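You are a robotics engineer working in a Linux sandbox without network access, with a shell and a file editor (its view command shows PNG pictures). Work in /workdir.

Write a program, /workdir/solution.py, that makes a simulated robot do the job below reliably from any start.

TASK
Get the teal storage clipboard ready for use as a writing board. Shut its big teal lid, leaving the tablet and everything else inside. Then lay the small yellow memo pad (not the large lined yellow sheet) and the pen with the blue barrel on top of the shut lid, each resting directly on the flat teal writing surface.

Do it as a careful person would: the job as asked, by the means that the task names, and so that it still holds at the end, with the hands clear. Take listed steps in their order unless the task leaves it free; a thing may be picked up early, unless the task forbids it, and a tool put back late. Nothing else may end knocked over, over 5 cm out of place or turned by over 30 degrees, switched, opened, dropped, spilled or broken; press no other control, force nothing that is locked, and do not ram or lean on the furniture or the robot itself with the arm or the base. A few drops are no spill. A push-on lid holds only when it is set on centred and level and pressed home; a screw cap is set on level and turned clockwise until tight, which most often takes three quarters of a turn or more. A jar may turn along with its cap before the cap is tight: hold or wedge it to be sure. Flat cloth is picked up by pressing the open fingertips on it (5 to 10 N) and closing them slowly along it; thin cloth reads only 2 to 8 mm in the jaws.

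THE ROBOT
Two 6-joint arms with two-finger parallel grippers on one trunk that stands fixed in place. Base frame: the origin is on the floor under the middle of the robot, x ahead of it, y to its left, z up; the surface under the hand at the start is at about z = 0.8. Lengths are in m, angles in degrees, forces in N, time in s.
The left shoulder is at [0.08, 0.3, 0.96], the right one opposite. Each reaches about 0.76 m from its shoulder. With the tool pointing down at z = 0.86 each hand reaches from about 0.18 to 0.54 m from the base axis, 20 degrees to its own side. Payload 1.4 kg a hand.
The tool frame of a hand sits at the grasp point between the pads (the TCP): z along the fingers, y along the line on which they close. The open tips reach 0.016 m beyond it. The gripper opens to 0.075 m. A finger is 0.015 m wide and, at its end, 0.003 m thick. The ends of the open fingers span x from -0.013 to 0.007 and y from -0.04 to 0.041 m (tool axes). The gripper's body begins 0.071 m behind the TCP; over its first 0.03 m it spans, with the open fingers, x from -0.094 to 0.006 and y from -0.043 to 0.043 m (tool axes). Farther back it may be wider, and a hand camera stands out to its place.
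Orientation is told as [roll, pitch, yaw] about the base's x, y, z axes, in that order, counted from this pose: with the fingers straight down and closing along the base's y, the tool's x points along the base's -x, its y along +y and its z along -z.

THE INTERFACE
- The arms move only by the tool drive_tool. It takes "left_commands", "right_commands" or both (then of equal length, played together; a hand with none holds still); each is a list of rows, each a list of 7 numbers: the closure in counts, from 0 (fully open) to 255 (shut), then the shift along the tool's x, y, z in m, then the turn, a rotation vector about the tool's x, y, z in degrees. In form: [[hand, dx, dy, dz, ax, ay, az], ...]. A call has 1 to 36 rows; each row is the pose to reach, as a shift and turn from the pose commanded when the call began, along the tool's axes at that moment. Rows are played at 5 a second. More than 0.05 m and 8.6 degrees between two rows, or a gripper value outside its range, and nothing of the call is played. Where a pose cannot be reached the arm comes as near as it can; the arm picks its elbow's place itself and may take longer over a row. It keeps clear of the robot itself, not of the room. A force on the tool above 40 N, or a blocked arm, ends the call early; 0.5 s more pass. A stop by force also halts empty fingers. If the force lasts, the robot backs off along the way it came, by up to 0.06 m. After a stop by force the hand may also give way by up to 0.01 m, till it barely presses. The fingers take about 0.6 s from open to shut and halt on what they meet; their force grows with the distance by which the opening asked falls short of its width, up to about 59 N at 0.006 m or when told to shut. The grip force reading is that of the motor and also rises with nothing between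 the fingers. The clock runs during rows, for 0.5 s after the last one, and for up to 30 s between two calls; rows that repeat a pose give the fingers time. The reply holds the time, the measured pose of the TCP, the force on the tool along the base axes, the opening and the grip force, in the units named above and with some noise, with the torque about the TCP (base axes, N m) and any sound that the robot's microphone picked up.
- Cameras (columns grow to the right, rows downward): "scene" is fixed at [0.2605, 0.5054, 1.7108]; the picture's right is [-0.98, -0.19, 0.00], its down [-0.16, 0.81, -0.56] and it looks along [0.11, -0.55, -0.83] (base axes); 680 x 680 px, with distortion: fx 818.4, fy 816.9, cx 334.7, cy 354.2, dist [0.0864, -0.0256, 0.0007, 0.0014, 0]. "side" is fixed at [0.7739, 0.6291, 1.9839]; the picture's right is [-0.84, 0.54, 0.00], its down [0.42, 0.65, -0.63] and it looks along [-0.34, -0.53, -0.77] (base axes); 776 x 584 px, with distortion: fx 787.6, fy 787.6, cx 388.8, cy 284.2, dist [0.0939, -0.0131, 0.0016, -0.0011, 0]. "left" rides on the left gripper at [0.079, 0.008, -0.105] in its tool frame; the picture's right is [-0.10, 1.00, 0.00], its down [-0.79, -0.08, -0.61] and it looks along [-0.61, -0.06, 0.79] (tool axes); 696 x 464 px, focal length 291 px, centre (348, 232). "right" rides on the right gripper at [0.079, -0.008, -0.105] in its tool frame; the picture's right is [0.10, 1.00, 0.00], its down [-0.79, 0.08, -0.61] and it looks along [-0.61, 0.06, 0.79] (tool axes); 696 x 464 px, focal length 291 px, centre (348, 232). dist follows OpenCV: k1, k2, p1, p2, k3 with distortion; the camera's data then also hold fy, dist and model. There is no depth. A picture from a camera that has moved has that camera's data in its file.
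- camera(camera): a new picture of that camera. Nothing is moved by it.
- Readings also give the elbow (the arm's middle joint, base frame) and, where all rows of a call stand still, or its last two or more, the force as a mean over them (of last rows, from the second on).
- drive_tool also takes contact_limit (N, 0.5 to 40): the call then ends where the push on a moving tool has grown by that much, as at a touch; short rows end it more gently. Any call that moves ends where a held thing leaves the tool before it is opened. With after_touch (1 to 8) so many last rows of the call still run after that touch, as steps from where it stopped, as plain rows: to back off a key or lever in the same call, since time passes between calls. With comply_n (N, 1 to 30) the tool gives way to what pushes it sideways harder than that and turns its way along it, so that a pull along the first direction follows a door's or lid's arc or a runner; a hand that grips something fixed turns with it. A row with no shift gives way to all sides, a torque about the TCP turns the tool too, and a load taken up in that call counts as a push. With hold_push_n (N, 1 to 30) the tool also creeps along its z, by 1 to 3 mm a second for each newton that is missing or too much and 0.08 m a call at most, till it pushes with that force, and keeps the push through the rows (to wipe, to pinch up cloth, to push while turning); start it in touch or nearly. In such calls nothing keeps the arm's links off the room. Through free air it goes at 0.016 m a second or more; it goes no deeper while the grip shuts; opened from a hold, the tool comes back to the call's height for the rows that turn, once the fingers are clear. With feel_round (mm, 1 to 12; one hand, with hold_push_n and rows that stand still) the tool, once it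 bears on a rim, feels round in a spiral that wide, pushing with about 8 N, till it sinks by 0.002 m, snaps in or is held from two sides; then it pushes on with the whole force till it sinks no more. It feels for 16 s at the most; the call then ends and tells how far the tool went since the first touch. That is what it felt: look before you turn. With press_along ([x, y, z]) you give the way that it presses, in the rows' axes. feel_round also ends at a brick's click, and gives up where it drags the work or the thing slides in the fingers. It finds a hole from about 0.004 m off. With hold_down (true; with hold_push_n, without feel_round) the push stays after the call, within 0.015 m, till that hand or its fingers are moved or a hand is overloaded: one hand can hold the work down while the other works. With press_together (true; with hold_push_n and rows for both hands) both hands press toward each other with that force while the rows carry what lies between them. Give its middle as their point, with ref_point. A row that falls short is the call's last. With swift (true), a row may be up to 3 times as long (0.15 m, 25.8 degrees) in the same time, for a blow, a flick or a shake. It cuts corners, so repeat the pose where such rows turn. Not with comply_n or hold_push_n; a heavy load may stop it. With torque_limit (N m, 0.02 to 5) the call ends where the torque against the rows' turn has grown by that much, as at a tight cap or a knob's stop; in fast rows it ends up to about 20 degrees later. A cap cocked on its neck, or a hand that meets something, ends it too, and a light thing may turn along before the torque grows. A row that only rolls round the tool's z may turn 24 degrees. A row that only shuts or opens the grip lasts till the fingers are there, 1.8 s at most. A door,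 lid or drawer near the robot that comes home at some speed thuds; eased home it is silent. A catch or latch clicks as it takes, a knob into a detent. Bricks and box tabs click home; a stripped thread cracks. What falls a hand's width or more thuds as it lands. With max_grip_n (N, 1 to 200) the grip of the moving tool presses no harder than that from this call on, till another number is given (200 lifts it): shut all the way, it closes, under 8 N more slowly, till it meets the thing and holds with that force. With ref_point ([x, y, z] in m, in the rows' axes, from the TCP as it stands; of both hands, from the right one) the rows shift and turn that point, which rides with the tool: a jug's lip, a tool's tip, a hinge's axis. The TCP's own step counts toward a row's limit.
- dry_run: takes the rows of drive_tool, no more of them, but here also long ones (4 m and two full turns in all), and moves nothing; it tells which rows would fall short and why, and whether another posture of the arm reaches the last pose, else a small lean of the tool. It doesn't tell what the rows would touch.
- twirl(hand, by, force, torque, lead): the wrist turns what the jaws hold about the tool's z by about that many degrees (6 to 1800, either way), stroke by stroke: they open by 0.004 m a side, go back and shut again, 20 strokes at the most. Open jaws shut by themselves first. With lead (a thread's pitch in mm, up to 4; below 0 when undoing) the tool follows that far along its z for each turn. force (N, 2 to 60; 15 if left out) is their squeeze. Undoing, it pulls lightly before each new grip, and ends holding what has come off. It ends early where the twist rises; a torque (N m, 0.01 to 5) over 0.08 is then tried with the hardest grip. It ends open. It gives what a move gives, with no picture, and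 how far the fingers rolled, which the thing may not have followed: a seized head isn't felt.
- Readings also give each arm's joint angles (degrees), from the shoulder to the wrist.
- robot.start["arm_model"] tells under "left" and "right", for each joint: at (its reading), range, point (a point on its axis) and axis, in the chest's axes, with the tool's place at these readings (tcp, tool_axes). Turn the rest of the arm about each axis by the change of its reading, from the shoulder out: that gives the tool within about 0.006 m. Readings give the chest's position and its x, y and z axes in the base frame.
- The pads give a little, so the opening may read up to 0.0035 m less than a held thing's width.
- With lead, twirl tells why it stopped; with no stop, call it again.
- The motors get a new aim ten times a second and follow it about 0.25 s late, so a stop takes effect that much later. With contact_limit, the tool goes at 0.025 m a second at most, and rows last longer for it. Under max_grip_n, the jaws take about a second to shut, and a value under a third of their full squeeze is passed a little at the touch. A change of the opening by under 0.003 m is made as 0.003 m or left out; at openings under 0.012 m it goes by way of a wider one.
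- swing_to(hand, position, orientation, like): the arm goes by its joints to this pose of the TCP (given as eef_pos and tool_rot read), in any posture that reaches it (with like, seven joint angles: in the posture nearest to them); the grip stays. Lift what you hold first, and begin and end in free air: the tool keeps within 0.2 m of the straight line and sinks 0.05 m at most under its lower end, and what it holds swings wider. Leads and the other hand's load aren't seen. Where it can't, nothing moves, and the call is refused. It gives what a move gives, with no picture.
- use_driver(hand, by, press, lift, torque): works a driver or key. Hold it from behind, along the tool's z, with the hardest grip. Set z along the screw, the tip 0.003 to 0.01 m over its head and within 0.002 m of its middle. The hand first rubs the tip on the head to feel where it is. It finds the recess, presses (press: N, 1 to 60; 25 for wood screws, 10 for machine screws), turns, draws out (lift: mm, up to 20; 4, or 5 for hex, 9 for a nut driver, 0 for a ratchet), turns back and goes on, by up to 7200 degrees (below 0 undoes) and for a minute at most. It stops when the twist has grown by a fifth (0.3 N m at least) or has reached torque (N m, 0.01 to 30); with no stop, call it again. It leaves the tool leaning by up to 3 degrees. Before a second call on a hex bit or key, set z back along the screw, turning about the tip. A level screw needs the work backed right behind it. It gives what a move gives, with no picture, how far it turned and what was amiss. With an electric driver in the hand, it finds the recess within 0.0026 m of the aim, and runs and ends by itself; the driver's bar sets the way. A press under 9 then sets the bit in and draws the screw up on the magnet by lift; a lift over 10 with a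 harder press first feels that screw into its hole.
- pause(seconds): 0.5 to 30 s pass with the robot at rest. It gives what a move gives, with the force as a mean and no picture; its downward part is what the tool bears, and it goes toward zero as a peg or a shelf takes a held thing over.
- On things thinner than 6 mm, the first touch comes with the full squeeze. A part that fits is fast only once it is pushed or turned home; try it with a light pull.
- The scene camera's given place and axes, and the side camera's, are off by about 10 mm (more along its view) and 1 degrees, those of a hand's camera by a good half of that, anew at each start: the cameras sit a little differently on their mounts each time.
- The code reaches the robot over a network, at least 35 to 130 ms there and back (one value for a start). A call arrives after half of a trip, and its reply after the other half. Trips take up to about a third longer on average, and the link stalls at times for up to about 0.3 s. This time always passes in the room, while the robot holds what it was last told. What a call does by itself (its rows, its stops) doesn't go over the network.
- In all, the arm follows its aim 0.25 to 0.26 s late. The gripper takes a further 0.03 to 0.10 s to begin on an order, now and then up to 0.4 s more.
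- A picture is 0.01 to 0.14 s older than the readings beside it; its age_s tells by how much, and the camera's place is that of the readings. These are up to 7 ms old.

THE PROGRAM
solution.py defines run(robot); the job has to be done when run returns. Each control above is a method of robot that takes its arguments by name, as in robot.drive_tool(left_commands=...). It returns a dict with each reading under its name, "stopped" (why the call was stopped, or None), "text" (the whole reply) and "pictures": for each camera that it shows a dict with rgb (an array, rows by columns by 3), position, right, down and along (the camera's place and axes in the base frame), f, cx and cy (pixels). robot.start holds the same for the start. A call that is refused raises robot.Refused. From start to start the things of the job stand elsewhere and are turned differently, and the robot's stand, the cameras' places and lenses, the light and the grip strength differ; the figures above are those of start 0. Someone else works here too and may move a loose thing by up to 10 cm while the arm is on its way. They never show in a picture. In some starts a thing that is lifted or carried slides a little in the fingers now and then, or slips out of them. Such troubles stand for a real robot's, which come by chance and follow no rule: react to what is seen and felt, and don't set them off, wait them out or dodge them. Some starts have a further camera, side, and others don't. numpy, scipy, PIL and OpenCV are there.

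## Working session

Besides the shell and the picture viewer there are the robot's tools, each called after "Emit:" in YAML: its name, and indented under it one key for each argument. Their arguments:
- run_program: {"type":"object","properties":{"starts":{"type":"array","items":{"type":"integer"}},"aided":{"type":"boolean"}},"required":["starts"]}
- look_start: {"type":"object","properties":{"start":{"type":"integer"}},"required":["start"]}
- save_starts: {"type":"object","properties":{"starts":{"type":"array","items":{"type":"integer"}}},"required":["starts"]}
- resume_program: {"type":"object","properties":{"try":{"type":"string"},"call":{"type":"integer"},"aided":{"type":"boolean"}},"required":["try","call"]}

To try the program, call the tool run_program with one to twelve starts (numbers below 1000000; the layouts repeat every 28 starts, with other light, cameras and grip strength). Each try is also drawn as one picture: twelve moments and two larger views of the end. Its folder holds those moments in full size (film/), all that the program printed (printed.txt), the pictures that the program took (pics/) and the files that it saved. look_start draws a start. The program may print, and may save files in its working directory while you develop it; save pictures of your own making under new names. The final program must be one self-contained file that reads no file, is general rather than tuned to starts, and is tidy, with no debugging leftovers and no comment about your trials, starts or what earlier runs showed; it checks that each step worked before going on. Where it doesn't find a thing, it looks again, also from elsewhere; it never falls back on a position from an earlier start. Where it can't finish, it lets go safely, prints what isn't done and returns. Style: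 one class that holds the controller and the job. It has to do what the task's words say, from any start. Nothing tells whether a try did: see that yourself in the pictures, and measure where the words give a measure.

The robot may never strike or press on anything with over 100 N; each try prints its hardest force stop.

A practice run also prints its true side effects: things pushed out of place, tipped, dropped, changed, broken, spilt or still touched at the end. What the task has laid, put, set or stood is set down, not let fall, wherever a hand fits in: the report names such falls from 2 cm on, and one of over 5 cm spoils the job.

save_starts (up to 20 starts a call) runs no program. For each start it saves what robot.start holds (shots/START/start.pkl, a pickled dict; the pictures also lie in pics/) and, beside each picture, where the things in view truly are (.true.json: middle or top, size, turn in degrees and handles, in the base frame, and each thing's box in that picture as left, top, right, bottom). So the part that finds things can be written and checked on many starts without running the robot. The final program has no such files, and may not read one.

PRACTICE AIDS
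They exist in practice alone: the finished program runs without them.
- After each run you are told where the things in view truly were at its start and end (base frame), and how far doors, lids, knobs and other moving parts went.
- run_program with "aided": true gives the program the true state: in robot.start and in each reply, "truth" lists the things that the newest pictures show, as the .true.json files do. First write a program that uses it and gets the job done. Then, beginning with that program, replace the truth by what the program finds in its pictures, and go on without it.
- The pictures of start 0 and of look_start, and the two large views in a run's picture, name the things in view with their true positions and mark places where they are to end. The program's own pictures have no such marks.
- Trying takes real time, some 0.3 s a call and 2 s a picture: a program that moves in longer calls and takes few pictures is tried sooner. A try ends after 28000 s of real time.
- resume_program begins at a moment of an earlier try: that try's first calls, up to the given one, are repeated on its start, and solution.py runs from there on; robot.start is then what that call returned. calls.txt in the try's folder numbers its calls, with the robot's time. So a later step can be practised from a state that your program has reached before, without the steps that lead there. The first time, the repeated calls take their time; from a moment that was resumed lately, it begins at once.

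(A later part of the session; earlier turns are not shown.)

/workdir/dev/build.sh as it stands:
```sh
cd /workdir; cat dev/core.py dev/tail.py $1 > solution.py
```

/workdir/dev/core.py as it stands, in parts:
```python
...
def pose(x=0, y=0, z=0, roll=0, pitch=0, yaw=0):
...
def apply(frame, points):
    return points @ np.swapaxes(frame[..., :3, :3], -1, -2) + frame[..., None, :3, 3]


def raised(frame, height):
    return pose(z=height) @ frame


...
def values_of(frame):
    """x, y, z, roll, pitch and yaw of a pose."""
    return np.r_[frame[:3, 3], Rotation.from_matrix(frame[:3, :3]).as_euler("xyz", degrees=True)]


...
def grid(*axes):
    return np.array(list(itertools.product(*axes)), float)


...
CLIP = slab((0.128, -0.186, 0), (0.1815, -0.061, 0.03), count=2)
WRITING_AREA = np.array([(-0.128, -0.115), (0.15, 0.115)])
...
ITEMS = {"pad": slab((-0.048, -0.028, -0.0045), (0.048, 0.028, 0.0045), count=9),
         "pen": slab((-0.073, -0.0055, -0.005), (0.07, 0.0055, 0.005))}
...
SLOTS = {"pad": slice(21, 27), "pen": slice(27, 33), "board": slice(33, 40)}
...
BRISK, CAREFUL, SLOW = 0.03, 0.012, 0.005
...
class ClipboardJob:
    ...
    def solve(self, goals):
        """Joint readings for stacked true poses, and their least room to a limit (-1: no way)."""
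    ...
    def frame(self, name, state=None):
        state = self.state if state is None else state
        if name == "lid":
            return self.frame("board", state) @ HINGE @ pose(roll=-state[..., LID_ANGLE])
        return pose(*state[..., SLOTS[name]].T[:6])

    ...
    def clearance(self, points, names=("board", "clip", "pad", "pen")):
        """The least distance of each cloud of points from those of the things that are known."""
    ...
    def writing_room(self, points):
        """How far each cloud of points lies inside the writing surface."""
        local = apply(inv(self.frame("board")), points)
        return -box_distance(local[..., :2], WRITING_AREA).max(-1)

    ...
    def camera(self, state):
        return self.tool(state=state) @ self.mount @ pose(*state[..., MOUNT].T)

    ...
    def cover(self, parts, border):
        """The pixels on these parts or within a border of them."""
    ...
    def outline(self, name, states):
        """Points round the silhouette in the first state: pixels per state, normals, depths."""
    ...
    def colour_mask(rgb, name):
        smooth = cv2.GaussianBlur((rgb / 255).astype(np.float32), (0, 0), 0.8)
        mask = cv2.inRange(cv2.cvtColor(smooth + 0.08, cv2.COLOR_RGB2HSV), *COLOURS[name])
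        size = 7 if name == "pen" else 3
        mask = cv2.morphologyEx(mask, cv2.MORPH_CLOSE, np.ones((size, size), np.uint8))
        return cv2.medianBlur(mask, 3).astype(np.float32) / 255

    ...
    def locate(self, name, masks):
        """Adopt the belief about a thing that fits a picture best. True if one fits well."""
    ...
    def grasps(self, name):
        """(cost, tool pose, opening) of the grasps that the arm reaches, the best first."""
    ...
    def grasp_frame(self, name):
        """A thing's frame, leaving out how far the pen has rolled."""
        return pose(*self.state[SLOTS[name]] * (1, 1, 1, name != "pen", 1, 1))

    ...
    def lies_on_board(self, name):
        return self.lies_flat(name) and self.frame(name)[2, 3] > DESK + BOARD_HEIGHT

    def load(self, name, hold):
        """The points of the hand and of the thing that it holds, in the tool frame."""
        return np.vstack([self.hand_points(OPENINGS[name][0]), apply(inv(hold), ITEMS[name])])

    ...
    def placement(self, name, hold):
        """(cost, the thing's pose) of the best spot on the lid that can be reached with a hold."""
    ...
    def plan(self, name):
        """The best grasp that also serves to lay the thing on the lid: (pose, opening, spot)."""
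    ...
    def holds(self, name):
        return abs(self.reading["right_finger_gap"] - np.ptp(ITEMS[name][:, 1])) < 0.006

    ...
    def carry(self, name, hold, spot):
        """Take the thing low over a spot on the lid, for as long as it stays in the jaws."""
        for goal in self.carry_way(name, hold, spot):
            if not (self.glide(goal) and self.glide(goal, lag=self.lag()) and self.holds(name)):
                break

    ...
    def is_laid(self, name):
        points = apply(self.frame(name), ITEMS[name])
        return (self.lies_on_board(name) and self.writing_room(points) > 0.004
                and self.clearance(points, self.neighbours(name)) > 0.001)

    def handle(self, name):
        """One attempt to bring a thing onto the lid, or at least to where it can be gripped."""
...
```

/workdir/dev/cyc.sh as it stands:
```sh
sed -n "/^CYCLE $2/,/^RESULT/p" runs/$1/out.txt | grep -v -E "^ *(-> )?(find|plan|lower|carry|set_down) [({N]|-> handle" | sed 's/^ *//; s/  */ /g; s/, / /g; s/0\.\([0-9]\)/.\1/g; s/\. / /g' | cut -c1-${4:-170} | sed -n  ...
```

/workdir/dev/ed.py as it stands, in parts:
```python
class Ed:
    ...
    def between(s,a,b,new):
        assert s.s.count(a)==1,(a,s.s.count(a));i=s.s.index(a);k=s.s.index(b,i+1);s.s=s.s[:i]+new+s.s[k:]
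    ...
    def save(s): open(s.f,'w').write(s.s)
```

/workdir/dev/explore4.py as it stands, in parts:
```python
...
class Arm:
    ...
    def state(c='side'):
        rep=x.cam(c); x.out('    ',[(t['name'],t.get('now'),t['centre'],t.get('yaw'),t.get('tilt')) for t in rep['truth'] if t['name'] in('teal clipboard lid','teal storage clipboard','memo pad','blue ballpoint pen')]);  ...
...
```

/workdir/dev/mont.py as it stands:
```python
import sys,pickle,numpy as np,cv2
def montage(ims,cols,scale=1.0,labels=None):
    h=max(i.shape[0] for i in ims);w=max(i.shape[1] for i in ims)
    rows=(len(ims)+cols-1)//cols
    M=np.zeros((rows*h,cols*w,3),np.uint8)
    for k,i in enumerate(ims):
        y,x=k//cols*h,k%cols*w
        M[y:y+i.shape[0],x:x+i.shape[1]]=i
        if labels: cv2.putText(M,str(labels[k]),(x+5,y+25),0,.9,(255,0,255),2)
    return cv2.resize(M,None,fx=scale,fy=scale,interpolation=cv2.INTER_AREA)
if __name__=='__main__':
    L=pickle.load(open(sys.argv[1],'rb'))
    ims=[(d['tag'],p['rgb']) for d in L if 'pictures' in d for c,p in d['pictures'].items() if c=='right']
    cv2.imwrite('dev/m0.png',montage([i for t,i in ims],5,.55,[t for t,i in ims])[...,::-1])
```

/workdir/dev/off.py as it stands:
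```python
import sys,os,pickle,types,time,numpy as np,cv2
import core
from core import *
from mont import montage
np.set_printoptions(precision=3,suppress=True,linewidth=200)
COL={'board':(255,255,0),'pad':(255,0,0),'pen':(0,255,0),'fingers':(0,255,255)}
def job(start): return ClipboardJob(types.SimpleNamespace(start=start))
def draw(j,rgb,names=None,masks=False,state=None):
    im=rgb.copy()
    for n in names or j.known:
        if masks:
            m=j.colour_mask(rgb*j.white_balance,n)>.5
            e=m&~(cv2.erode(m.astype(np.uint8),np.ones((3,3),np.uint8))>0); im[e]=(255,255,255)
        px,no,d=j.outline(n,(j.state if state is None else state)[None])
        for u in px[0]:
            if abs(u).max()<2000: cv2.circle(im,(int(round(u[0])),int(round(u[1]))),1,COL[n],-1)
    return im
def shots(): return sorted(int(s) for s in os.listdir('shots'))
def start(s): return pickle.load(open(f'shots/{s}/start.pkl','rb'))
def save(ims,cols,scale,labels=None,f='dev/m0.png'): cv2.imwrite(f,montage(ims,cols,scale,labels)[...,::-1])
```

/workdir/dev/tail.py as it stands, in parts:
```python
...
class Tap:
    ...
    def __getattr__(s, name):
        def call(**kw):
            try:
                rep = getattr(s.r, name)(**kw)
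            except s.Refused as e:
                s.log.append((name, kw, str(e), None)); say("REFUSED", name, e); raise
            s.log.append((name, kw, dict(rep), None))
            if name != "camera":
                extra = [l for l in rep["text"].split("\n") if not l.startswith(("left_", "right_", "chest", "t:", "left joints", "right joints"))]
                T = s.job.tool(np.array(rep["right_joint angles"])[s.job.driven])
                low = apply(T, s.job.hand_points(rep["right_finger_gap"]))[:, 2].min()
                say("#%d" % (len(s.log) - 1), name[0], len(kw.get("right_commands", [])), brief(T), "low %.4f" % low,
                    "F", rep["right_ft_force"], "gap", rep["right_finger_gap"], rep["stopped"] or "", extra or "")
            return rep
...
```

```bash
cd /workdir && cat dev/ed.py && cat > dev/t11.py <<'E'
from off import *
L=pickle.load(open('runs/012_start58/log.pkl','rb'));j=job(L[0][2])
for i in (52,59,65):
    n,kw,rep,x=L[i]; j.state,j.known,j.reading,seen=x
    rgb=rep['pictures']['right']['rgb']
    m=j.cover([(inv(j.camera(j.state))@j.frame('pad'),grid((-.03,.03),(-.015,.015),[.0045]))],0)
    print(i,np.percentile(rgb[m],[1,10,50,90,99],axis=0).T.tolist())
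# white paper colour in the start pictures
import json,glob
out=[]
for s in shots():
    st=start(s); j=job(st); p=st['pictures']['right']
    t=json.load(open(glob.glob(f'shots/{s}/pics/*right.true.json')[0]))
    t=t['things'] if isinstance(t,dict) else t
    f=[x for x in t if x['name']=='visit form']
    if not f: continue
    l,tp,r,b=[int(v) for v in f[0]['box']]
    a=p['rgb'][max(tp,0):b,max(l,0):r].reshape(-1,3).astype(float)
    a=a[a[:,2]>np.percentile(a[:,2],80)-1]
    out.append((s,*np.median(a,0).astype(int)))
print(' '.join('%d:%d,%d,%d'%o for o in out))
E
python3 dev/t11.py
```

```text
class Ed:
    def __init__(s,f='dev/core.py'): s.f=f;s.s=open(f).read()
    def between(s,a,b,new):
        assert s.s.count(a)==1,(a,s.s.count(a));i=s.s.index(a);k=s.s.index(b,i+1);s.s=s.s[:i]+new+s.s[k:]
    def rep(s,a,b):
        assert s.s.count(a)==1,(a,s.s.count(a));s.s=s.s.replace(a,b)
    def save(s): open(s.f,'w').write(s.s)
52 [[244.0, 245.0, 247.0, 248.0, 249.0], [246.0, 247.0, 249.0, 250.0, 251.0], [204.0, 205.0, 209.0, 211.0, 212.0]]
59 [[253.0, 254.0, 255.0, 255.0, 255.0], [253.0, 254.0, 255.0, 255.0, 255.0], [225.0, 227.0, 232.0, 235.0, 236.0]]
65 [[253.0, 254.0, 255.0, 255.0, 255.0], [253.0, 254.0, 255.0, 255.0, 255.0], [225.0, 226.0, 229.0, 234.0, 237.0]]
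0:200,202,211 1:254,255,255 2:224,228,232 3:127,118,117 4:207,199,203 5:217,229,245 6:240,238,243 7:168,173,181 8:250,255,255 9:205,217,235 10:242,253,255 11:189,192,199 12:141,133,133 13:225,235,251 28:226,235,254 29:201,207,222 30:233,228,228 31:221,219,231 32:200,196,209 33:255,255,255 34:194,210,227 35:213,215,225 36:206,200,205 37:220,225,236 38:219,217,223 39:176,178,186 40:192,192,214 41:221,219,221 56:150,145,149 57:201,199,206 58:252,252,255 59:228,232,236 60:223,213,223 61:175,169,173 62:160,157,172 63:193,194,199 64:199,187,183 65:207,200,198 66:198,197,203 67:166,176,193 68:115,105,101 69:192,189,199 84:217,207,202 85:221,215,220 86:238,242,247 87:206,200,198 88:210,210,209 89:225,231,247 90:245,247,253 91:183,170,167 92:202,204,219 93:232,245,255 94:247,238,230 95:212,215,233
```

```bash
cd /workdir && cat > dev/e1.py <<'E'
from ed import Ed
e=Ed()
e.rep('''           "pen": ((214,''','''           "pad in glare": ((34, 0.125, 0.6), (95, 1, 9)),
           "pen": ((214,''')
e.rep('''        seen = {name for name in names if self.locate(name, masks)}
''','''        seen = {name for name in names if self.locate(name, masks)}
        if "pad" in set(names) - seen and self.locate("pad", dict(masks, pad=masks["pad in glare"])):
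            seen.add("pad")
''')
e.rep('''self.solve(raised(goal, [-depth]))[0], SLOW)
            force''','''self.solve(raised(goal, [-depth]))[0], SLOW / 2)
            force''')
e.save()
E
python3 dev/e1.py; cat dev/t9.py; python3 dev/t9.py 012_start58 '[50,52,54,59,62,65]'
```

```text
from off import *
# re-study given looks with the logged state from the previous look, item forgotten
for run,want in zip(sys.argv[1::2],sys.argv[2::2]):
    L=pickle.load(open(f'runs/{run}/log.pkl','rb'));j=job(L[0][2]);j.done={'lid'}
    for i in eval(want):
        st,kn,j.reading,_=L[i][3];j.state=st.copy();j.known=kn-set(ITEMS);j.cov=np.diag(np.r_[[.05]*6,np.square(PLAY_SPREAD),[1e-6]*6,[.02]*3,[1]*12,[4e-6]*3,[.1]*4])
        seen=j.study(L[i][2]['pictures']['right'],('board','pad','pen'))
        print(run,i,*[(n,j.state[SLOTS[n]]) for n in seen-{'board'}])
012_start58 50 ('pad', array([  0.509,  -0.107,   0.823,   3.427, -20.345, 111.294]))
012_start58 52 ('pad', array([  0.506,  -0.106,   0.82 ,   6.125,  18.692, -70.959]))
012_start58 54 ('pad', array([  0.508,  -0.106,   0.82 ,   6.455,  19.042, -70.49 ]))
012_start58 59 ('pad', array([  0.51 ,  -0.103,   0.819,   3.105, -20.298, 110.687]))
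012_start58 62 ('pad', array([  0.507,  -0.106,   0.82 ,   8.286,  14.792, -72.501])) ('pen', array([ 0.553, -0.273,  0.805,  0.   ,  0.018, 33.985]))
012_start58 65 ('pad', array([  0.507,  -0.105,   0.82 ,   6.651,  16.88 , -71.943]))
```

```bash
cd /workdir && sh dev/cyc.sh 012_start65 0 1,200 200| grep -E "look|handle|pick|rake|CYC" | cut -c1-190 | head -30; echo; sh dev/cyc.sh 012_start65 1 1,200 200| grep -E "look|handle|pick|rake|CYC" | cut -c1-190| head -24;  echo; sh dev/cyc.sh 012_start65 6 1,200 200| grep -E "look|handle|pick|rake|CYC" | cut -c1-190| head -24
```

```text
CYCLE 0 pad dropped {'pad': ([.47 -.21 .804] -74.0 0) 'pen': ([.618 -.349 .805] -85.0 0)}
#44 look board [.368 -.004 .8 -.1 -.0 -.8 -.0] pad [.471 -.208 .804 .0 -.0 -74.7] pen [.617 -.343 .805 -.0 .0 -84.8] | bo .58/.98 pa .75/.97 pe .79/.91
#46 look board [.369 -.005 .8 -.0 -.0 -.9 -.0] pad [.472 -.208 .805 .0 -.0 -74.6] pen [.618 -.343 .805 -.0 .0 -84.8] | bo .28/.94 pa 1.00/.96 pe 1.00/.82
handle (pad)
pick (pad <[ .472 -.208 .816] [ -0 0 105.]> .0750)
#49 look pad [.472 -.209 .805 -.0 .0 105.5] | pa 1.00/.96
#51 look pad [.472 -.209 .805 -.0 .0 105.6] | pa 1.00/.97
-> pick True .5s
#70 look board [.369 -.005 .8 -.1 -.1 -.9 .0] pad [.439 -.173 .818 -4.9 -8.2 136.5] pen [.619 -.344 .805 -.0 .0 -84.9] | bo .58/.94 pa .89/.92 pe .78/.92
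#72 look board [.369 -.005 .8 -.1 -.1 -.9 .0] pad [.438 -.174 .819 5.6 7.5 -42.8] pen [.619 -.345 .805 -.0 -.0 -85.2] | bo .30/.91 pa 1.00/.88 pe .57/.93
handle (pad)
pick (pad <[ .438 -.175 .831] [ 6 8 -43.]> .0750)
#75 look board [.369 -.005 .8 -.1 -.0 -.8 .0] pad [.437 -.174 .819 -6.5 -8.5 137.5] | bo .21/.93 pa 1.00/.87
#77 look board [.369 -.005 .8 -.1 -.0 -.7 .0] pad [.437 -.175 .819 -7.4 -8.9 137.6] | bo .20/.95 pa 1.00/.92
-> pick True .4s
#93 look board [.369 -.005 .8 -.0 -.0 -.8 .1] pad [.331 -.043 .832 -.0 -.0 -79.4] | bo .49/.99 pa 1.00/.93
#95 look pen [.618 -.345 .804 -.0 -.0 -85.3] | pe 1.00/.90
handle (pen)
pick (pen <[ .616 -.345 .816] [ 12 -0 -85.]> .0340)
#98 look pen [.627 -.339 .805 .0 .0 -84.5] | pa .24/.53 pe 1.00/.99
#100 look pen [.627 -.339 .805 .0 .0 -84.5] | pe 1.00/1.00
-> pick True .5s
#121 look board [.369 -.004 .8 .1 -.1 -.9 .1] pad [.331 -.042 .832 -.1 -.1 -79.4] pen [.426 -.003 .833 18.0 -.0 -62.3] | bo .57/.98 pa 1.00/.92 pe 1.00/.84

CYCLE 1 pen dropped {'pad': ([.329 -.043 .832] -79.0 0) 'pen': ([.361 -.207 .806] -7.0 108)}
#144 look board [.371 -.003 .8 .5 -.2 -1.2 -.2] pad [.33 -.041 .832 -.4 -.3 -79.5] | bo .58/.97 pa 1.00/.93 pe 1.00/.00
#146 look board [.371 -.003 .8 .5 -.2 -1.2 -.1] pad [.33 -.041 .832 .4 .2 10.4] | bo .43/.98 pa 1.00/.97 pe .46/.88
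handle (pad)
pick (pad <[ .33 -.041 .843] [ 0 0 100.]> .0750)
#149 look board [.37 -.003 .8 .5 -.1 -1.2 -.1] pad [.33 -.041 .832 .4 .2 10.5] | bo .35/.97 pa 1.00/.97 pe .62/.00
#151 look pad [.329 -.041 .832 .4 .2 10.5] | pa 1.00/.97 pe .61/.00
-> pick True .6s
#163 look board [.37 -.002 .8 .5 -.1 -1.2 -.1] pad [.323 -.026 .832 -.0 -.1 -86.1] | bo .57/.98 pa 1.00/.94 pe 1.00/.00
#165 look board [.37 -.002 .8 .5 -.1 -1.2 -.1] pad [.322 -.026 .832 -.0 -.1 -85.9] | bo .45/.96 pa .48/.97 pe 1.00/.00
#167 look board [.37 -.002 .8 .6 -.1 -1.1 -.1] pad [.323 -.026 .832 -.1 -.2 -85.9] | bo .50/.97 pa 1.00/.95 pe .27/.96
#170 look board [.37 -.002 .8 .6 -.1 -1.1 -.1] pad [.322 -.026 .832 .1 .3 94.1] pen [.354 -.207 .811 -5.5 -1.4 -11.9] | bo .49/.96 pa .54/.88 pe 1.00/.91
handle (pen)
pick (pen <[ .352 -.207 .821] [ 0 -10 -12.]> .0340)
#173 look board [.37 -.002 .8 .6 -.1 -1.1 -.1] pad [.322 -.026 .832 -.1 -.2 -85.8] pen [.359 -.204 .805 .0 .0 -6.0] | bo .20/.90 pa .34/.97 pe 1.00/.94
-> pick False .2s
#176 look board [.37 -.002 .8 .6 -.1 -1.1 -.1] pad [.322 -.026 .832 -.1 -.3 -85.8] | bo .58/.98 pa 1.00/.97
#178 look board [.37 -.002 .8 .7 -.1 -1.1 -.0] pad [.322 -.025 .832 -.1 -.3 -85.8] pen [.358 -.204 .805 .0 .0 -6.2] | bo .46/.93 pa 1.00/.97 pe 1.00/.86
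handle (pen)
pick (pen <[ .358 -.204 .816] [ 0 0 -6.]> .0340)
#181 look pad [.322 -.025 .832 -.1 -.3 -85.8] pen [.358 -.204 .805 .0 .0 -6.2] | bo .21/.80 pa .47/.98 pe 1.00/.93
#183 look pad [.322 -.025 .831 -.1 -.3 -85.8] pen [.358 -.204 .805 .0 .0 -6.2] | pa .31/.98 pe 1.00/.93
-> pick True .8s
#200 look board [.37 -.002 .8 .7 -.0 -1.1 -.0] pad [.322 -.025 .831 .1 .3 94.2] pen [.402 .001 .833 .0 .0 114.6] | bo .42/.98 pa 1.00/.97 pe 1.00/.88

CYCLE 6 pad dropped {'pad': ([.526 -.152 .823] -77.0 23) 'pen': ([.401 -.009 .833] -59.0 149)}
#411 look board [.369 -.001 .8 1.0 .2 -1.0 .0] pad [.532 -.149 .821 9.6 -21.8 101.7] pen [.397 .003 .833 18.0 -.1 -63.2] | bo .58/.87 pa 1.00/.93 pe 1.00/.88
#413 look board [.369 -.001 .8 1.0 .2 -1.0 .0] pad [.53 -.149 .823 8.7 -21.7 102.0] | bo .28/.79 pa 1.00/.93
handle (pad)
rake (pad)
-> rake None .1s
#424 look board [.369 -.001 .8 1.0 .2 -1.0 .0] pad [.526 -.168 .817 9.5 -17.7 98.3] pen [.396 .003 .833 18.0 -.1 -63.3] | bo .58/.89 pa 1.00/.98 pe 1.00/.88
#426 look board [.369 -.001 .8 1.0 .2 -1.0 .0] pad [.525 -.168 .819 8.9 -17.1 98.0] | bo .28/.80 pa 1.00/.97
handle (pad)
pick (pad <[ .527 -.172 .832] [ 5 -17 98.]> .0750)
#429 look board [.369 -.002 .8 1.0 .2 -1.1 .0] pad [.523 -.17 .819 8.6 -18.4 98.6] | bo .39/.80 pa 1.00/.85
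#431 look board [.369 -.002 .8 1.0 .2 -1.1 -.0] pad [.523 -.17 .819 8.2 -18.5 98.7] | bo .27/.68 pa 1.00/.87 pe .20/.00
-> pick True .6s
#441 look board [.369 -.002 .8 1.0 .2 -1.1 -.0] pad [.528 -.173 .816 9.6 -16.1 97.3] pen [.396 .003 .833 18.0 -.1 -63.5] | bo .58/.91 pa 1.00/.91 pe 1.00/.89
#443 look board [.369 -.002 .8 1.0 .2 -1.1 -.0] pad [.525 -.174 .818 9.1 -15.6 97.2] | bo .26/.85 pa 1.00/.96
handle (pad)
pick (pad <[ .527 -.177 .831] [ 5 -16 97.]> .0750)
#446 look board [.369 -.002 .8 1.0 .2 -1.1 -.0] pad [.524 -.174 .819 8.7 -17.2 98.1] | bo .28/.73 pa 1.00/.87
#448 look board [.37 -.002 .8 .9 .2 -1.1 -.0] pad [.523 -.175 .819 8.3 -17.4 98.2] | bo .26/.71 pa 1.00/.88
-> pick True .6s
#464 look board [.369 -.002 .8 1.0 .3 -1.1 -.0] pad [.301 -.002 .832 -.0 -.1 -84.6] pen [.396 .003 .833 18.0 -.1 -63.6] | bo .58/.98 pa 1.00/.97 pe 1.00/.88
```

```bash
cd /workdir && sh dev/cyc.sh 012_start65 0 10,36 200| cut -c1-150; sh dev/cyc.sh 012_start65 6 26,44 200| cut -c1-150
```

```text
#49 look pad [.472 -.209 .805 -.0 .0 105.5] | pa 1.00/.96
#50 d 4 <[ .473 -.208 .853] [ -1 0 105.]> low .8365 F [-1.0 1.7 2.1] gap .0744 
#51 look pad [.472 -.209 .805 -.0 .0 105.6] | pa 1.00/.97
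#52 d 7 <[ .472 -.209 .827] [ -0 -0 106.]> low .8112 F [-.1 .1 2.2] gap .0744 
#53 d 4 <[ .471 -.21 .816] [ 0 -0 106.]> low .8000 F [-3.1 -.6 2.4] gap .0742 
#54 d 2 <[ .472 -.209 .816] [ 0 -0 106.]> low .8001 F [-1.4 .6 4.7] gap .0742 
#55 d 2 <[ .471 -.209 .816] [ 0 -0 106.]> low .8000 F [-1.6 .8 3.0] gap .0742 
-> lower .0001 .0s
#56 d 3 <[ .471 -.209 .816] [ 0 0 106.]> low .8001 F [-3.5 -.8 3.1] gap .055 
-> pick True .5s
#57 d 6 <[ .47 -.21 .85] [ 1 0 106.]> low .8339 F [-.1 .2 -2.9] gap .055 
#58 d 2 <[ .471 -.21 .858] [ 0 -0 106.]> low .8424 F [-2.6 -.9 -2.8] gap .055 
#59 d 6 <[ .437 -.172 .853] [ 1 -1 137.]> low .8363 F [5.2 2.8 -.7] gap .055 
#60 d 2 <[ .436 -.172 .855] [ 1 -1 137.]> low .8388 F [2.2 .8 -1.5] gap .055 
#61 d 4 <[ .439 -.171 .852] [ 0 -0 137.]> low .8363 F [.1 -.8 .6] gap .055 
#62 d 2 <[ .44 -.171 .851] [ 0 -0 137.]> low .8350 F [.0 .2 1.7] gap .055 
#63 d 2 <[ .439 -.172 .847] [ 0 -0 137.]> low .8307 F [-.7 -.5 2.3] gap .055 
#64 d 2 <[ .44 -.17 .844] [ -0 -0 137.]> low .8282 F [-.5 .0 1.5] gap .055 
#65 d 2 <[ .44 -.171 .844] [ -0 -0 137.]> low .8278 F [-.4 .4 3.6] gap .055 
#66 d 4 <[ .437 -.173 .845] [ 1 -1 137.]> low .8283 F [-2.9 -.9 -.7] gap .055 
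-> lower -.0014 .1s
#67 d 3 <[ .437 -.173 .845] [ 1 -1 137.]> low .8282 F [-1.7 -.3 -2.8] gap .075 
#68 d 6 <[ .435 -.173 .896] [ 2 -1 137.]> low .8791 F [.1 1.0 -2.0] gap .075 
#69 d 15 <[ .346 -.207 1.087] [ 0 -29 46.]> low 1.0714 F [-.4 .1 -1.7] gap .075 
#70 look board [.369 -.005 .8 -.1 -.1 -.9 .0] pad [.439 -.173 .818 -4.9 -8.2 136.5] pen [.619 -.344 .805 -.0 .0 -84.9] | bo .58/.94 pa .89/.92 pe .78/
#71 d 8 <[ .458 -.155 .954] [-24 5 64.]> low .9235 F [-4.6 -4.0 -1.8] gap .075 
#72 look board [.369 -.005 .8 -.1 -.1 -.9 .0] pad [.438 -.174 .819 5.6 7.5 -42.8] pen [.619 -.345 .805 -.0 -.0 -85.2] | bo .30/.91 pa 1.00/.88 pe .57/
#428 d 3 <[ .529 -.17 .897] [ 4 -17 98.]> low .8780 F [-7.5 -1.9 -1.3] gap .0745 
#429 look board [.369 -.002 .8 1.0 .2 -1.1 .0] pad [.523 -.17 .819 8.6 -18.4 98.6] | bo .39/.80 pa 1.00/.85
#430 d 4 <[ .522 -.171 .856] [ 6 -17 98.]> low .8363 F [7.5 1.9 .9] gap .0745 
#431 look board [.369 -.002 .8 1.0 .2 -1.1 -.0] pad [.523 -.17 .819 8.2 -18.5 98.7] | bo .27/.68 pa 1.00/.87 pe .20/.00
#432 d 4 <[ .526 -.174 .844] [ 5 -17 99.]> low .8243 F [1.3 .9 -.3] gap .0745 
#433 d 4 <[ .526 -.174 .831] [ 5 -17 99.]> low .8119 F [12.2 3.3 -.5] gap .0745 
#434 d 2 <[ .525 -.175 .83 ] [ 5 -17 99.]> low .8106 F [6.6 .9 -1.5] gap .0745 
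-> lower -.0009 .0s
#435 d 3 <[ .525 -.174 .831] [ 5 -17 99.]> low .8126 F [-2.3 -.7 -.2] gap .0552 
-> pick True .6s
#436 d 4 <[ .521 -.173 .86 ] [-2 1 99.]> low .8436 F [.6 .9 .6] gap .0428 stopped in row 4 (right hand): the held thing left the tool; the commanded p
stay ()
#437 s 0 <[ .521 -.173 .86 ] [-2 1 99.]> low .8439 F [1.4 .7 .7] gap .0293 
-> stay None .0s
#438 d 3 <[ .52 -.174 .861] [-2 1 99.]> low .8435 F [-4.6 -.6 -1.0] gap .0745 
#439 d 7 <[ .518 -.173 .916] [-2 2 99.]> low .8987 F [-3.4 -1.2 -1.7] gap .0745 
#440 d 10 <[ .347 -.202 1.083] [ 0 -29 46.]> low 1.0673 F [3.2 1.3 1.4] gap .0745 
#441 look board [.369 -.002 .8 1.0 .2 -1.1 -.0] pad [.528 -.173 .816 9.6 -16.1 97.3] pen [.396 .003 .833 18.0 -.1 -63.5] | bo .58/.91 pa 1.00/.91 pe 1
#442 d 10 <[ .491 -.139 1.01 ] [-34 9 82.]> low .9752 F [-6.1 -6.2 -3.3] gap .0745 
```

```bash
cd /workdir && cat > dev/e1.py <<'E'
from ed import Ed
e=Ed()
e.rep('''def turn_of(frame):''','''def levelled(frame):
    return pose(*values_of(frame) * (1, 1, 1, 0, 0, 1))


def turn_of(frame):''')
e.rep('''np.stack([pose(*self.state[SLOTS[name]] * (1, 1, 1, 0, 0, 1)), spot]) @ hold''','''np.stack([levelled(self.frame(name)), levelled(spot)]) @ hold''')
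e.between('''    def plan(self, name):''','''    def holds(self''','''    def plan(self, name):
        """The best way to move a thing onto the lid: (gripping pose, opening, releasing pose)."""
        best, least = None, np.inf
        for cost, grasp, gap in self.grasps(name)[:20]:
            if cost + 1 > least:
                break
            hold = inv(self.grasp_frame(name)) @ grasp
            further_cost, spot = self.placement(name, hold)
            if cost + further_cost < least:
                best, least = (grasp, gap, spot @ hold), cost + further_cost
        return best

''')
e.rep('''self.carry(name, hold, plan[2])''','''self.carry(name, hold, plan[2] @ inv(hold))''')
e.between('''    def is_laid(self, name):''','''    def handle(self''','''    def is_laid(self, name):
        points = apply(self.frame(name), ITEMS[name])
        apart = name == "pad" or self.clearance(points, ["pad"]) > 0
        return apart and self.lies_on_board(name) and self.writing_room(points) > 0.004

''')
e.save()
E
python3 dev/e1.py; python3 - <<'E'
import sys; sys.path.insert(0,'dev')
from core import *
print(CLIP.min(0),CLIP.max(0),WRITING_AREA)
E
```

```text
[ 0.12800029 -0.18599971  0.        ] [ 0.18149971 -0.06100029  0.03      ] [[-0.128 -0.115]
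 [ 0.15   0.115]]
```

```bash
cd /workdir && cat > dev/e1.py <<'E'
from ed import Ed
e=Ed()
e.rep('''        apart = name == "pad" or self.clearance(points, ["pad"]) > 0
''','''        apart = self.clearance(points, {"clip", "pad"} - {name}) > 0
''')
e.save()
E
python3 dev/e1.py; sed -i 's/^SEED, CYCLES = .*/SEED, CYCLES = 1, 8/' dev/x_drop.py; sed -i 's/"left joints", "right joints"/"left joints", "right joints", "stops so far", "stopped in"/' dev/tail.py; sh dev/build.sh dev/x_drop.py
```

```text
(no output)
```

Emit:
run_program:
  starts: [33,68]
  aided: true

```text
start 33: the program ran to its end; ended at 711 s after 424 calls; force stops 0; side effects: none; picture: runs/013_start33/film.png
truly, at the start (base frame, m): teal clipboard lid middle [0.449, 0.182, 0.941], turned to 91.0 degrees (shut 0.0, open 110.0); memo pad middle [0.319, -0.161, 0.804], turned -132.0 degrees; teal clipboard writing board top [0.435, 0.184, 0.941], turned 89.0 degrees; blue ballpoint pen middle [0.428, -0.162, 0.805], turned 59.0 degrees; blue pen button middle [0.393, -0.222, 0.805], slid to -0.0 (shut 0.0, open 0.005); visit form middle [0.445, -0.442, 0.8], its own corners [[0.309, -0.329, 0.8], [0.302, -0.545, 0.801], [0.581, -0.555, 0.8], [0.588, -0.339, 0.8]], 100% lying open; teal clipboard latch middle [0.425, 0.171, 1.063], turned to -0.0 degrees (shut 0.0, open 30.0); teal storage clipboard middle [0.421, 0.048, 0.814], turned -91.0 degrees; tablet middle [0.47, 0.048, 0.81], turned -90.0 degrees; tablet volume-down key middle [0.507, -0.044, 0.812], slid to -0.0 (shut 0.0, open 0.001); teal clipboard pen flap middle [0.258, 0.05, 0.825], turned to -0.0 degrees (shut 0.0, open 91.0); black ballpoint pen middle [0.27, 0.039, 0.808], turned -90.0 degrees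; tablet volume-up key middle [0.529, -0.044, 0.812], slid to -0.0 (shut 0.0, open 0.001); memo pad middle [0.313, -0.009, 0.807], turned -91.0 degrees; tablet power key middle [0.567, -0.044, 0.812], slid to -0.0 (shut 0.0, open 0.001); lab request pad middle [0.425, 0.615, 0.805], turned -84.0 degrees
truly, at the end (base frame, m): teal clipboard lid middle [0.446, 0.047, 0.826], turned to -0.0 degrees (shut 0.0, open 110.0); memo pad middle [0.349, 0.005, 0.832], turned -88.0 degrees; teal clipboard writing board top [0.433, 0.048, 0.828], turned -91.0 degrees; blue ballpoint pen middle [0.454, 0.04, 0.833], turned -104.0 degrees; visit form middle [0.445, -0.442, 0.8], its own corners [[0.309, -0.329, 0.8], [0.302, -0.545, 0.801], [0.581, -0.555, 0.8], [0.588, -0.339, 0.8]], 100% lying open; lab request pad middle [0.425, 0.615, 0.805], turned -84.0 degrees; teal clipboard latch middle [0.421, -0.074, 0.812], turned to -0.0 degrees (shut 0.0, open 30.0); blue pen button middle [0.469, 0.108, 0.833], slid to -0.0 (shut 0.0, open 0.005); memo pad middle [0.313, -0.009, 0.807], turned -91.0 degrees; teal clipboard pen flap middle [0.258, 0.051, 0.825], turned to -0.0 degrees (shut 0.0, open 91.0); teal storage clipboard middle [0.421, 0.048, 0.814], turned -91.0 degrees; black ballpoint pen middle [0.27, 0.04, 0.808], turned -90.0 degrees; tablet middle [0.47, 0.048, 0.81], turned -90.0 degrees; pen pot middle [0.715, 0.52, 0.849], turned -90.0 degrees; touch stylus middle [0.251, 0.029, 0.807], turned 88.0 degrees; rubber stamp middle [0.63, 0.685, 0.839], turned -82.0 degrees
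truly, parts that move: teal clipboard lid turns from 0 (shut) to 110 (open) degrees: 91 at the start, -0 to 91 on the way, -0 at the end; blue pen button slides from 0 (shut) to 5 (open) mm: -0 at the start, -0 to -0 on the way, -0 at the end; teal clipboard latch turns from 0 (shut) to 30 (open) degrees: -0 at the start, -0 to 5.1 on the way, -0 at the end; tablet volume-down key slides from 0 (shut) to 1 (open) mm: -0 at the start, -0 to -0 on the way, -0 at the end; teal clipboard pen flap turns from 0 (shut) to 91 (open) degrees: -0 at the start, -0 to -0 on the way, -0 at the end; tablet volume-up key slides from 0 (shut) to 1 (open) mm: -0 at the start, -0 to -0 on the way, -0 at the end; tablet power key slides from 0 (shut) to 1 (open) mm: -0 at the start, -0 to -0 on the way, -0 at the end; left top drawer slides from 0 (shut) to 420 (open) mm: 0 at the start, 0 to 0 on the way, 0 at the end
The clipboard is ready.

start 68: the program ran to its end; ended at 753 s after 450 calls; force stops 0; side effects: none; picture: runs/013_start68/film.png
truly, at the start (base frame, m): teal clipboard lid middle [0.399, 0.132, 0.941], turned to 91.0 degrees (shut 0.0, open 110.0); memo pad middle [0.332, -0.175, 0.804], turned 8.0 degrees; teal clipboard writing board top [0.385, 0.134, 0.941], turned 89.0 degrees; blue ballpoint pen middle [0.521, -0.192, 0.805], turned -169.0 degrees; teal clipboard clip middle [0.521, 0.135, 0.941], turned to -0.0 degrees (shut 0.0, open 50.0); visit form middle [0.395, -0.492, 0.8], its own corners [[0.259, -0.379, 0.8], [0.252, -0.595, 0.801], [0.531, -0.605, 0.8], [0.538, -0.389, 0.8]], 100% lying open; tablet volume-down key middle [0.457, -0.094, 0.812], slid to -0.0 (shut 0.0, open 0.001); tablet volume-up key middle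 [0.479, -0.094, 0.812], slid to -0.0 (shut 0.0, open 0.001); blue pen button middle [0.59, -0.179, 0.805], slid to -0.0 (shut 0.0, open 0.005); tablet power key middle [0.517, -0.094, 0.812], slid to -0.0 (shut 0.0, open 0.001); teal clipboard latch middle [0.375, 0.121, 1.063], turned to -0.0 degrees (shut 0.0, open 30.0); lab request pad middle [0.375, 0.565, 0.805], turned -84.0 degrees; memo pad middle [0.263, -0.059, 0.807], turned -91.0 degrees; tablet middle [0.42, -0.002, 0.81], turned -90.0 degrees; teal storage clipboard middle [0.371, -0.002, 0.814], turned -91.0 degrees; pen pot middle [0.665, 0.47, 0.849], turned -90.0 degrees
truly, at the end (base frame, m): teal clipboard lid middle [0.396, -0.003, 0.826], turned to -0.0 degrees (shut 0.0, open 110.0); memo pad middle [0.298, -0.004, 0.832], turned -88.0 degrees; teal clipboard writing board top [0.383, -0.003, 0.828], turned -91.0 degrees; blue ballpoint pen middle [0.401, -0.012, 0.833], turned -61.0 degrees; lab request pad middle [0.375, 0.565, 0.805], turned -84.0 degrees; teal clipboard latch middle [0.371, -0.125, 0.812], turned to -0.0 degrees (shut 0.0, open 30.0); visit form middle [0.395, -0.492, 0.8], its own corners [[0.259, -0.379, 0.8], [0.252, -0.595, 0.801], [0.531, -0.605, 0.8], [0.538, -0.389, 0.8]], 100% lying open; memo pad middle [0.263, -0.059, 0.807], turned -91.0 degrees; pen pot middle [0.665, 0.47, 0.849], turned -90.0 degrees; tablet middle [0.42, -0.002, 0.81], turned -90.0 degrees; rubber stamp middle [0.58, 0.635, 0.839], turned -82.0 degrees; teal storage clipboard middle [0.371, -0.002, 0.814], turned -91.0 degrees; teal clipboard clip middle [0.518, -0.005, 0.831], turned to -0.0 degrees (shut 0.0, open 50.0); blue pen button middle [0.367, 0.049, 0.833], slid to -0.0 (shut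 0.0, open 0.005); screen cloth middle [0.342, 0.74, 0.801], its own corners [[0.262, 0.815, 0.801], [0.269, 0.67, 0.801], [0.414, 0.67, 0.801], [0.407, 0.814, 0.801]], 100% lying open; touch stylus middle [0.201, -0.022, 0.807], turned 88.0 degrees
truly, parts that move: teal clipboard lid turns from 0 (shut) to 110 (open) degrees: 91 at the start, -0 to 91 on the way, -0 at the end; teal clipboard clip turns from 0 (shut) to 50 (open) degrees: -0 at the start, -0 to -0 on the way, -0 at the end; tablet volume-down key slides from 0 (shut) to 1 (open) mm: -0 at the start, -0 to -0 on the way, -0 at the end; tablet volume-up key slides from 0 (shut) to 1 (open) mm: -0 at the start, -0 to -0 on the way, -0 at the end; blue pen button slides from 0 (shut) to 5 (open) mm: -0 at the start, -0 to -0 on the way, -0 at the end; tablet power key slides from 0 (shut) to 1 (open) mm: -0 at the start, -0 to -0 on the way, -0 at the end; teal clipboard latch turns from 0 (shut) to 30 (open) degrees: -0 at the start, -0 to 8.1 on the way, -0 at the end; teal clipboard pen flap turns from 0 (shut) to 91 (open) degrees: -0 at the start, -0 to -0 on the way, -0 at the end
The clipboard is ready.
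```

```bash
cd /workdir && cat > dev/cs.py <<'E'
import sys,glob,re,ast
for d in sorted(glob.glob(f'runs/{sys.argv[1]}_*')):
    print(d); ev=None
    for l in open(d+'/out.txt'):
        if l.startswith('CYCLE'):
            _,k,name,_,t=l.split(' ',4); t=ast.literal_eval(t); ev=[k,name,str(t.get(name)).replace(' ','')]
        elif ev and l.strip().startswith('-> pick'): ev.append('pick'+l.split()[2][0])
        elif ev and l.strip().startswith('-> rake'): ev.append('rake')
        elif ev and l.strip().startswith('handle'): ev.append(l.split()[1])
        elif ev and 'stopped in' in l: ev.append('STOP:'+l.split('hand): ')[1][:28])
        elif 'Error' in l: print(l)
        elif l.startswith('RESULT'):
            m=re.match(r'RESULT (\[.*?\]) (\d+) calls (.*)',l); t=ast.literal_eval(m[3])
            print(' '.join(ev),'=>',len(ast.literal_eval(m[1])),m[2],[v[0][2] for v in t.values()]); ev=None
E
python3 dev/cs.py 013
```

```text
runs/013_start33
0 pad ([0.371,-0.113,0.804],170.0,0) (pad) rake (pad) pickT (pen) pickT => 3 67 [0.832, 0.833]
1 pen ([0.542,-0.06,0.833],-6.0,0) (pen) pickT => 3 25 [0.832, 0.833]
2 pad ([0.359,0.021,0.832],-99.0,0) => 3 2 [0.832, 0.833]
3 pen ([0.4,-0.111,0.82],-69.0,139) (pen) pickT => 3 27 [0.832, 0.834]
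4 pad ([0.366,0.005,0.832],-105.0,0) => 3 4 [0.832, 0.834]
5 pen ([0.466,-0.093,0.825],-104.0,90) (pen) pickT => 3 28 [0.832, 0.834]
6 pad ([0.42,-0.112,0.804],167.0,0) (pad) pickF (pad) pickT => 3 43 [0.832, 0.834]
7 pen ([0.376,-0.131,0.805],150.0,31) (pen) pickT => 3 28 [0.832, 0.833]
runs/013_start68
0 pad ([0.353,-0.151,0.822],84.0,21) (pad) pickF (pad) pickT (pen) pickT => 3 59 [0.832, 0.833]
1 pen ([0.449,-0.156,0.822],-105.0,19) (pen) pickT => 3 27 [0.832, 0.833]
2 pad ([0.448,-0.151,0.823],31.0,22) (pad) pickT STOP:the held thing left the tool => 3 23 [0.832, 0.833]
3 pen ([0.358,-0.143,0.806],165.0,108) (pen) pickT => 3 26 [0.832, 0.834]
4 pad ([0.44,-0.148,0.824],69.0,22) (pad) pickT => 3 25 [0.832, 0.834]
5 pen ([0.397,-0.194,0.806],167.0,36) (pen) pickT => 3 26 [0.832, 0.833]
6 pad ([0.333,-0.146,0.824],-72.0,22) (pad) pickT => 3 25 [0.832, 0.833]
7 pen ([0.463,-0.112,0.833],3.0,31) (pen) rake (pen) pickT => 3 41 [0.832, 0.833]
```

```bash
cd /workdir && sed -i 's/s\/0\\\.\\(\[0-9\]\\)\/\.\\1\/g/s\/\\b0\\.\\([0-9]\\)\/.\\1\/g/' dev/cyc.sh; cat dev/cyc.sh; sh dev/cyc.sh 013_start68 2 4,34 220 | cut -c1-160
```

```text
sed -n "/^CYCLE $2/,/^RESULT/p" runs/$1/out.txt | grep -v -E "^ *(-> )?(find|plan|lower|carry|set_down) [({N]|-> handle" | sed 's/^ *//; s/  */ /g; s/, / /g; s/\b0\.\([0-9]\)/.\1/g; s/\. / /g' | cut -c1-${4:-170} | sed -n "${3:-1,60}p"
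#180 d 8 <[ .459 -.131 .96 ] [-24 5 67.]> low .9299 F [-3.7 -3.9 -1.2] gap .0749 
#181 look board [.364 -.006 .799 .8 .0 -.2 -.3] pad [.445 -.152 .824 18.8 -13.0 31.6] | bo .31/.78 pa 1.00/.96
handle (pad)
pick (pad <[ .445 -.156 .835] [ 19 -13 32.]> .0750)
#182 d 9 <[ .443 -.156 .892] [ 19 -13 32.]> low .8639 F [2.7 .1 .7] gap .0749 
#183 d 3 <[ .443 -.156 .892] [ 19 -13 32.]> low .8639 F [3.6 1.0 .3] gap .0749 
#184 look board [.364 -.006 .799 .8 .0 -.1 -.3] pad [.446 -.151 .824 -19.1 12.0 -148.5] | bo .35/.72 pa .89/.97 pe 1.00/.75
#185 d 4 <[ .447 -.155 .869] [ 18 -14 32.]> low .8411 F [1.9 .7 1.7] gap .0749 
#186 look board [.364 -.006 .799 .8 .0 -.1 -.3] pad [.446 -.151 .823 19.2 -11.8 31.5] | bo .37/.72 pa 1.00/.95 pe 1.00/.59
#187 d 6 <[ .444 -.156 .845] [ 19 -13 31.]> low .8168 F [-.3 .7 1.9] gap .0749 
#188 d 4 <[ .446 -.156 .835] [ 19 -13 31.]> low .8066 F [-.3 .4 2.0] gap .0749 
#189 d 2 <[ .445 -.155 .833] [ 19 -13 31.]> low .8053 F [-.5 1.6 1.7] gap .0749 
-> lower .0012 .1s
#190 d 3 <[ .444 -.155 .832] [ 19 -13 31.]> low .8071 F [.9 -.5 .9] gap .055 
-> pick True 1.2s
#191 d 5 <[ .444 -.152 .865] [ 1 -1 32.]> low .8485 F [-8.9 -2.9 -1.2] gap .055 
#192 d 2 <[ .444 -.151 .865] [ 0 -1 31.]> low .8489 F [-7.7 -4.4 -1.7] gap .055 
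#193 d 19 <[ .295 -.008 .86 ] [ 1 -1 91.]> low .8442 F [.8 -.6 -.9] gap .0461 stopped in row 19 (right hand): the held thing left the tool; the commanded pose i
stay ()
#194 s 0 <[ .295 -.008 .86 ] [ 1 -1 91.]> low .8441 F [1.2 3.1 -.3] gap .0342 
-> stay None .0s
#195 d 3 <[ .295 -.008 .86 ] [ 1 -1 91.]> low .8439 F [-.4 -1.7 -.1] gap .0746 
#196 d 6 <[ .294 -.01 .914] [ 1 -0 91.]> low .8977 F [1.2 .2 -2.4] gap .0746 
#197 d 11 <[ .381 -.17 1.114] [-13 -26 74.]> low 1.0901 F [3.5 2.1 2.6] gap .0746 
#198 look board [.364 -.006 .799 .8 .0 -.1 -.3] pad [.296 -.006 .832 -.0 .0 91.6] | bo .43/.97 pa 1.00/.97 pe 1.00/.65
#199 d 10 <[.384 .044 1.027] [-34 9 108.]> low .9925 F [-3.3 -5.4 -1.8] gap .0746 
#200 look pad [.296 -.006 .833 .0 .0 -88.4] pen [.417 -.002 .833 180.0 -.0 -110.4] | pa .98/.98 pe 1.00/.78
RESULT ['lid' 'pad' 'pen'] 23 calls {'pad': ([.299 -.005 .832] 90.0 0) 'pen': ([.418 -.012 .833] -110.0 0)}
```

```bash
cd /workdir && cat > dev/zoom.py <<'E'
from off import *
ims=[];lab=[]
name=sys.argv[1]
for run,want in zip(sys.argv[2::2],sys.argv[3::2]):
    L=pickle.load(open(f'runs/{run}/log.pkl','rb'));j=job(L[0][2]);want=eval(want)
    for i,(n,kw,rep,x) in enumerate(L):
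        if x and i in want:
            j.state,j.known,j.reading,seen=x;rgb=rep['pictures']['right']['rgb']
            px=j.outline(name,j.state[None])[0][0];c=px.mean(0);r=max(np.ptp(px,axis=0).max()*.9,30);s=200/r
            M=np.array([[s,0,200-s*c[0]],[0,s,200-s*c[1]]]);im=cv2.warpAffine(rgb,M,(400,400),flags=cv2.INTER_CUBIC)
            m=cv2.warpAffine(j.colour_mask(rgb*j.white_balance,name),M,(400,400))>.5
            im[m&~(cv2.erode(m.astype(np.uint8),np.ones((3,3),np.uint8))>0)]=(255,255,255)
            for u in px: cv2.circle(im,tuple(int(v) for v in M@np.r_[u,1]),1,(255,0,0),-1)
            ims.append(im);lab.append(str(i))
save(ims,min(len(ims),4),1,lab)
E
python3 dev/zoom.py pen 013_start68 '[184,186,198,200]' 012_start65 '[121,200,411,464]'
```

```text
(no output)
```

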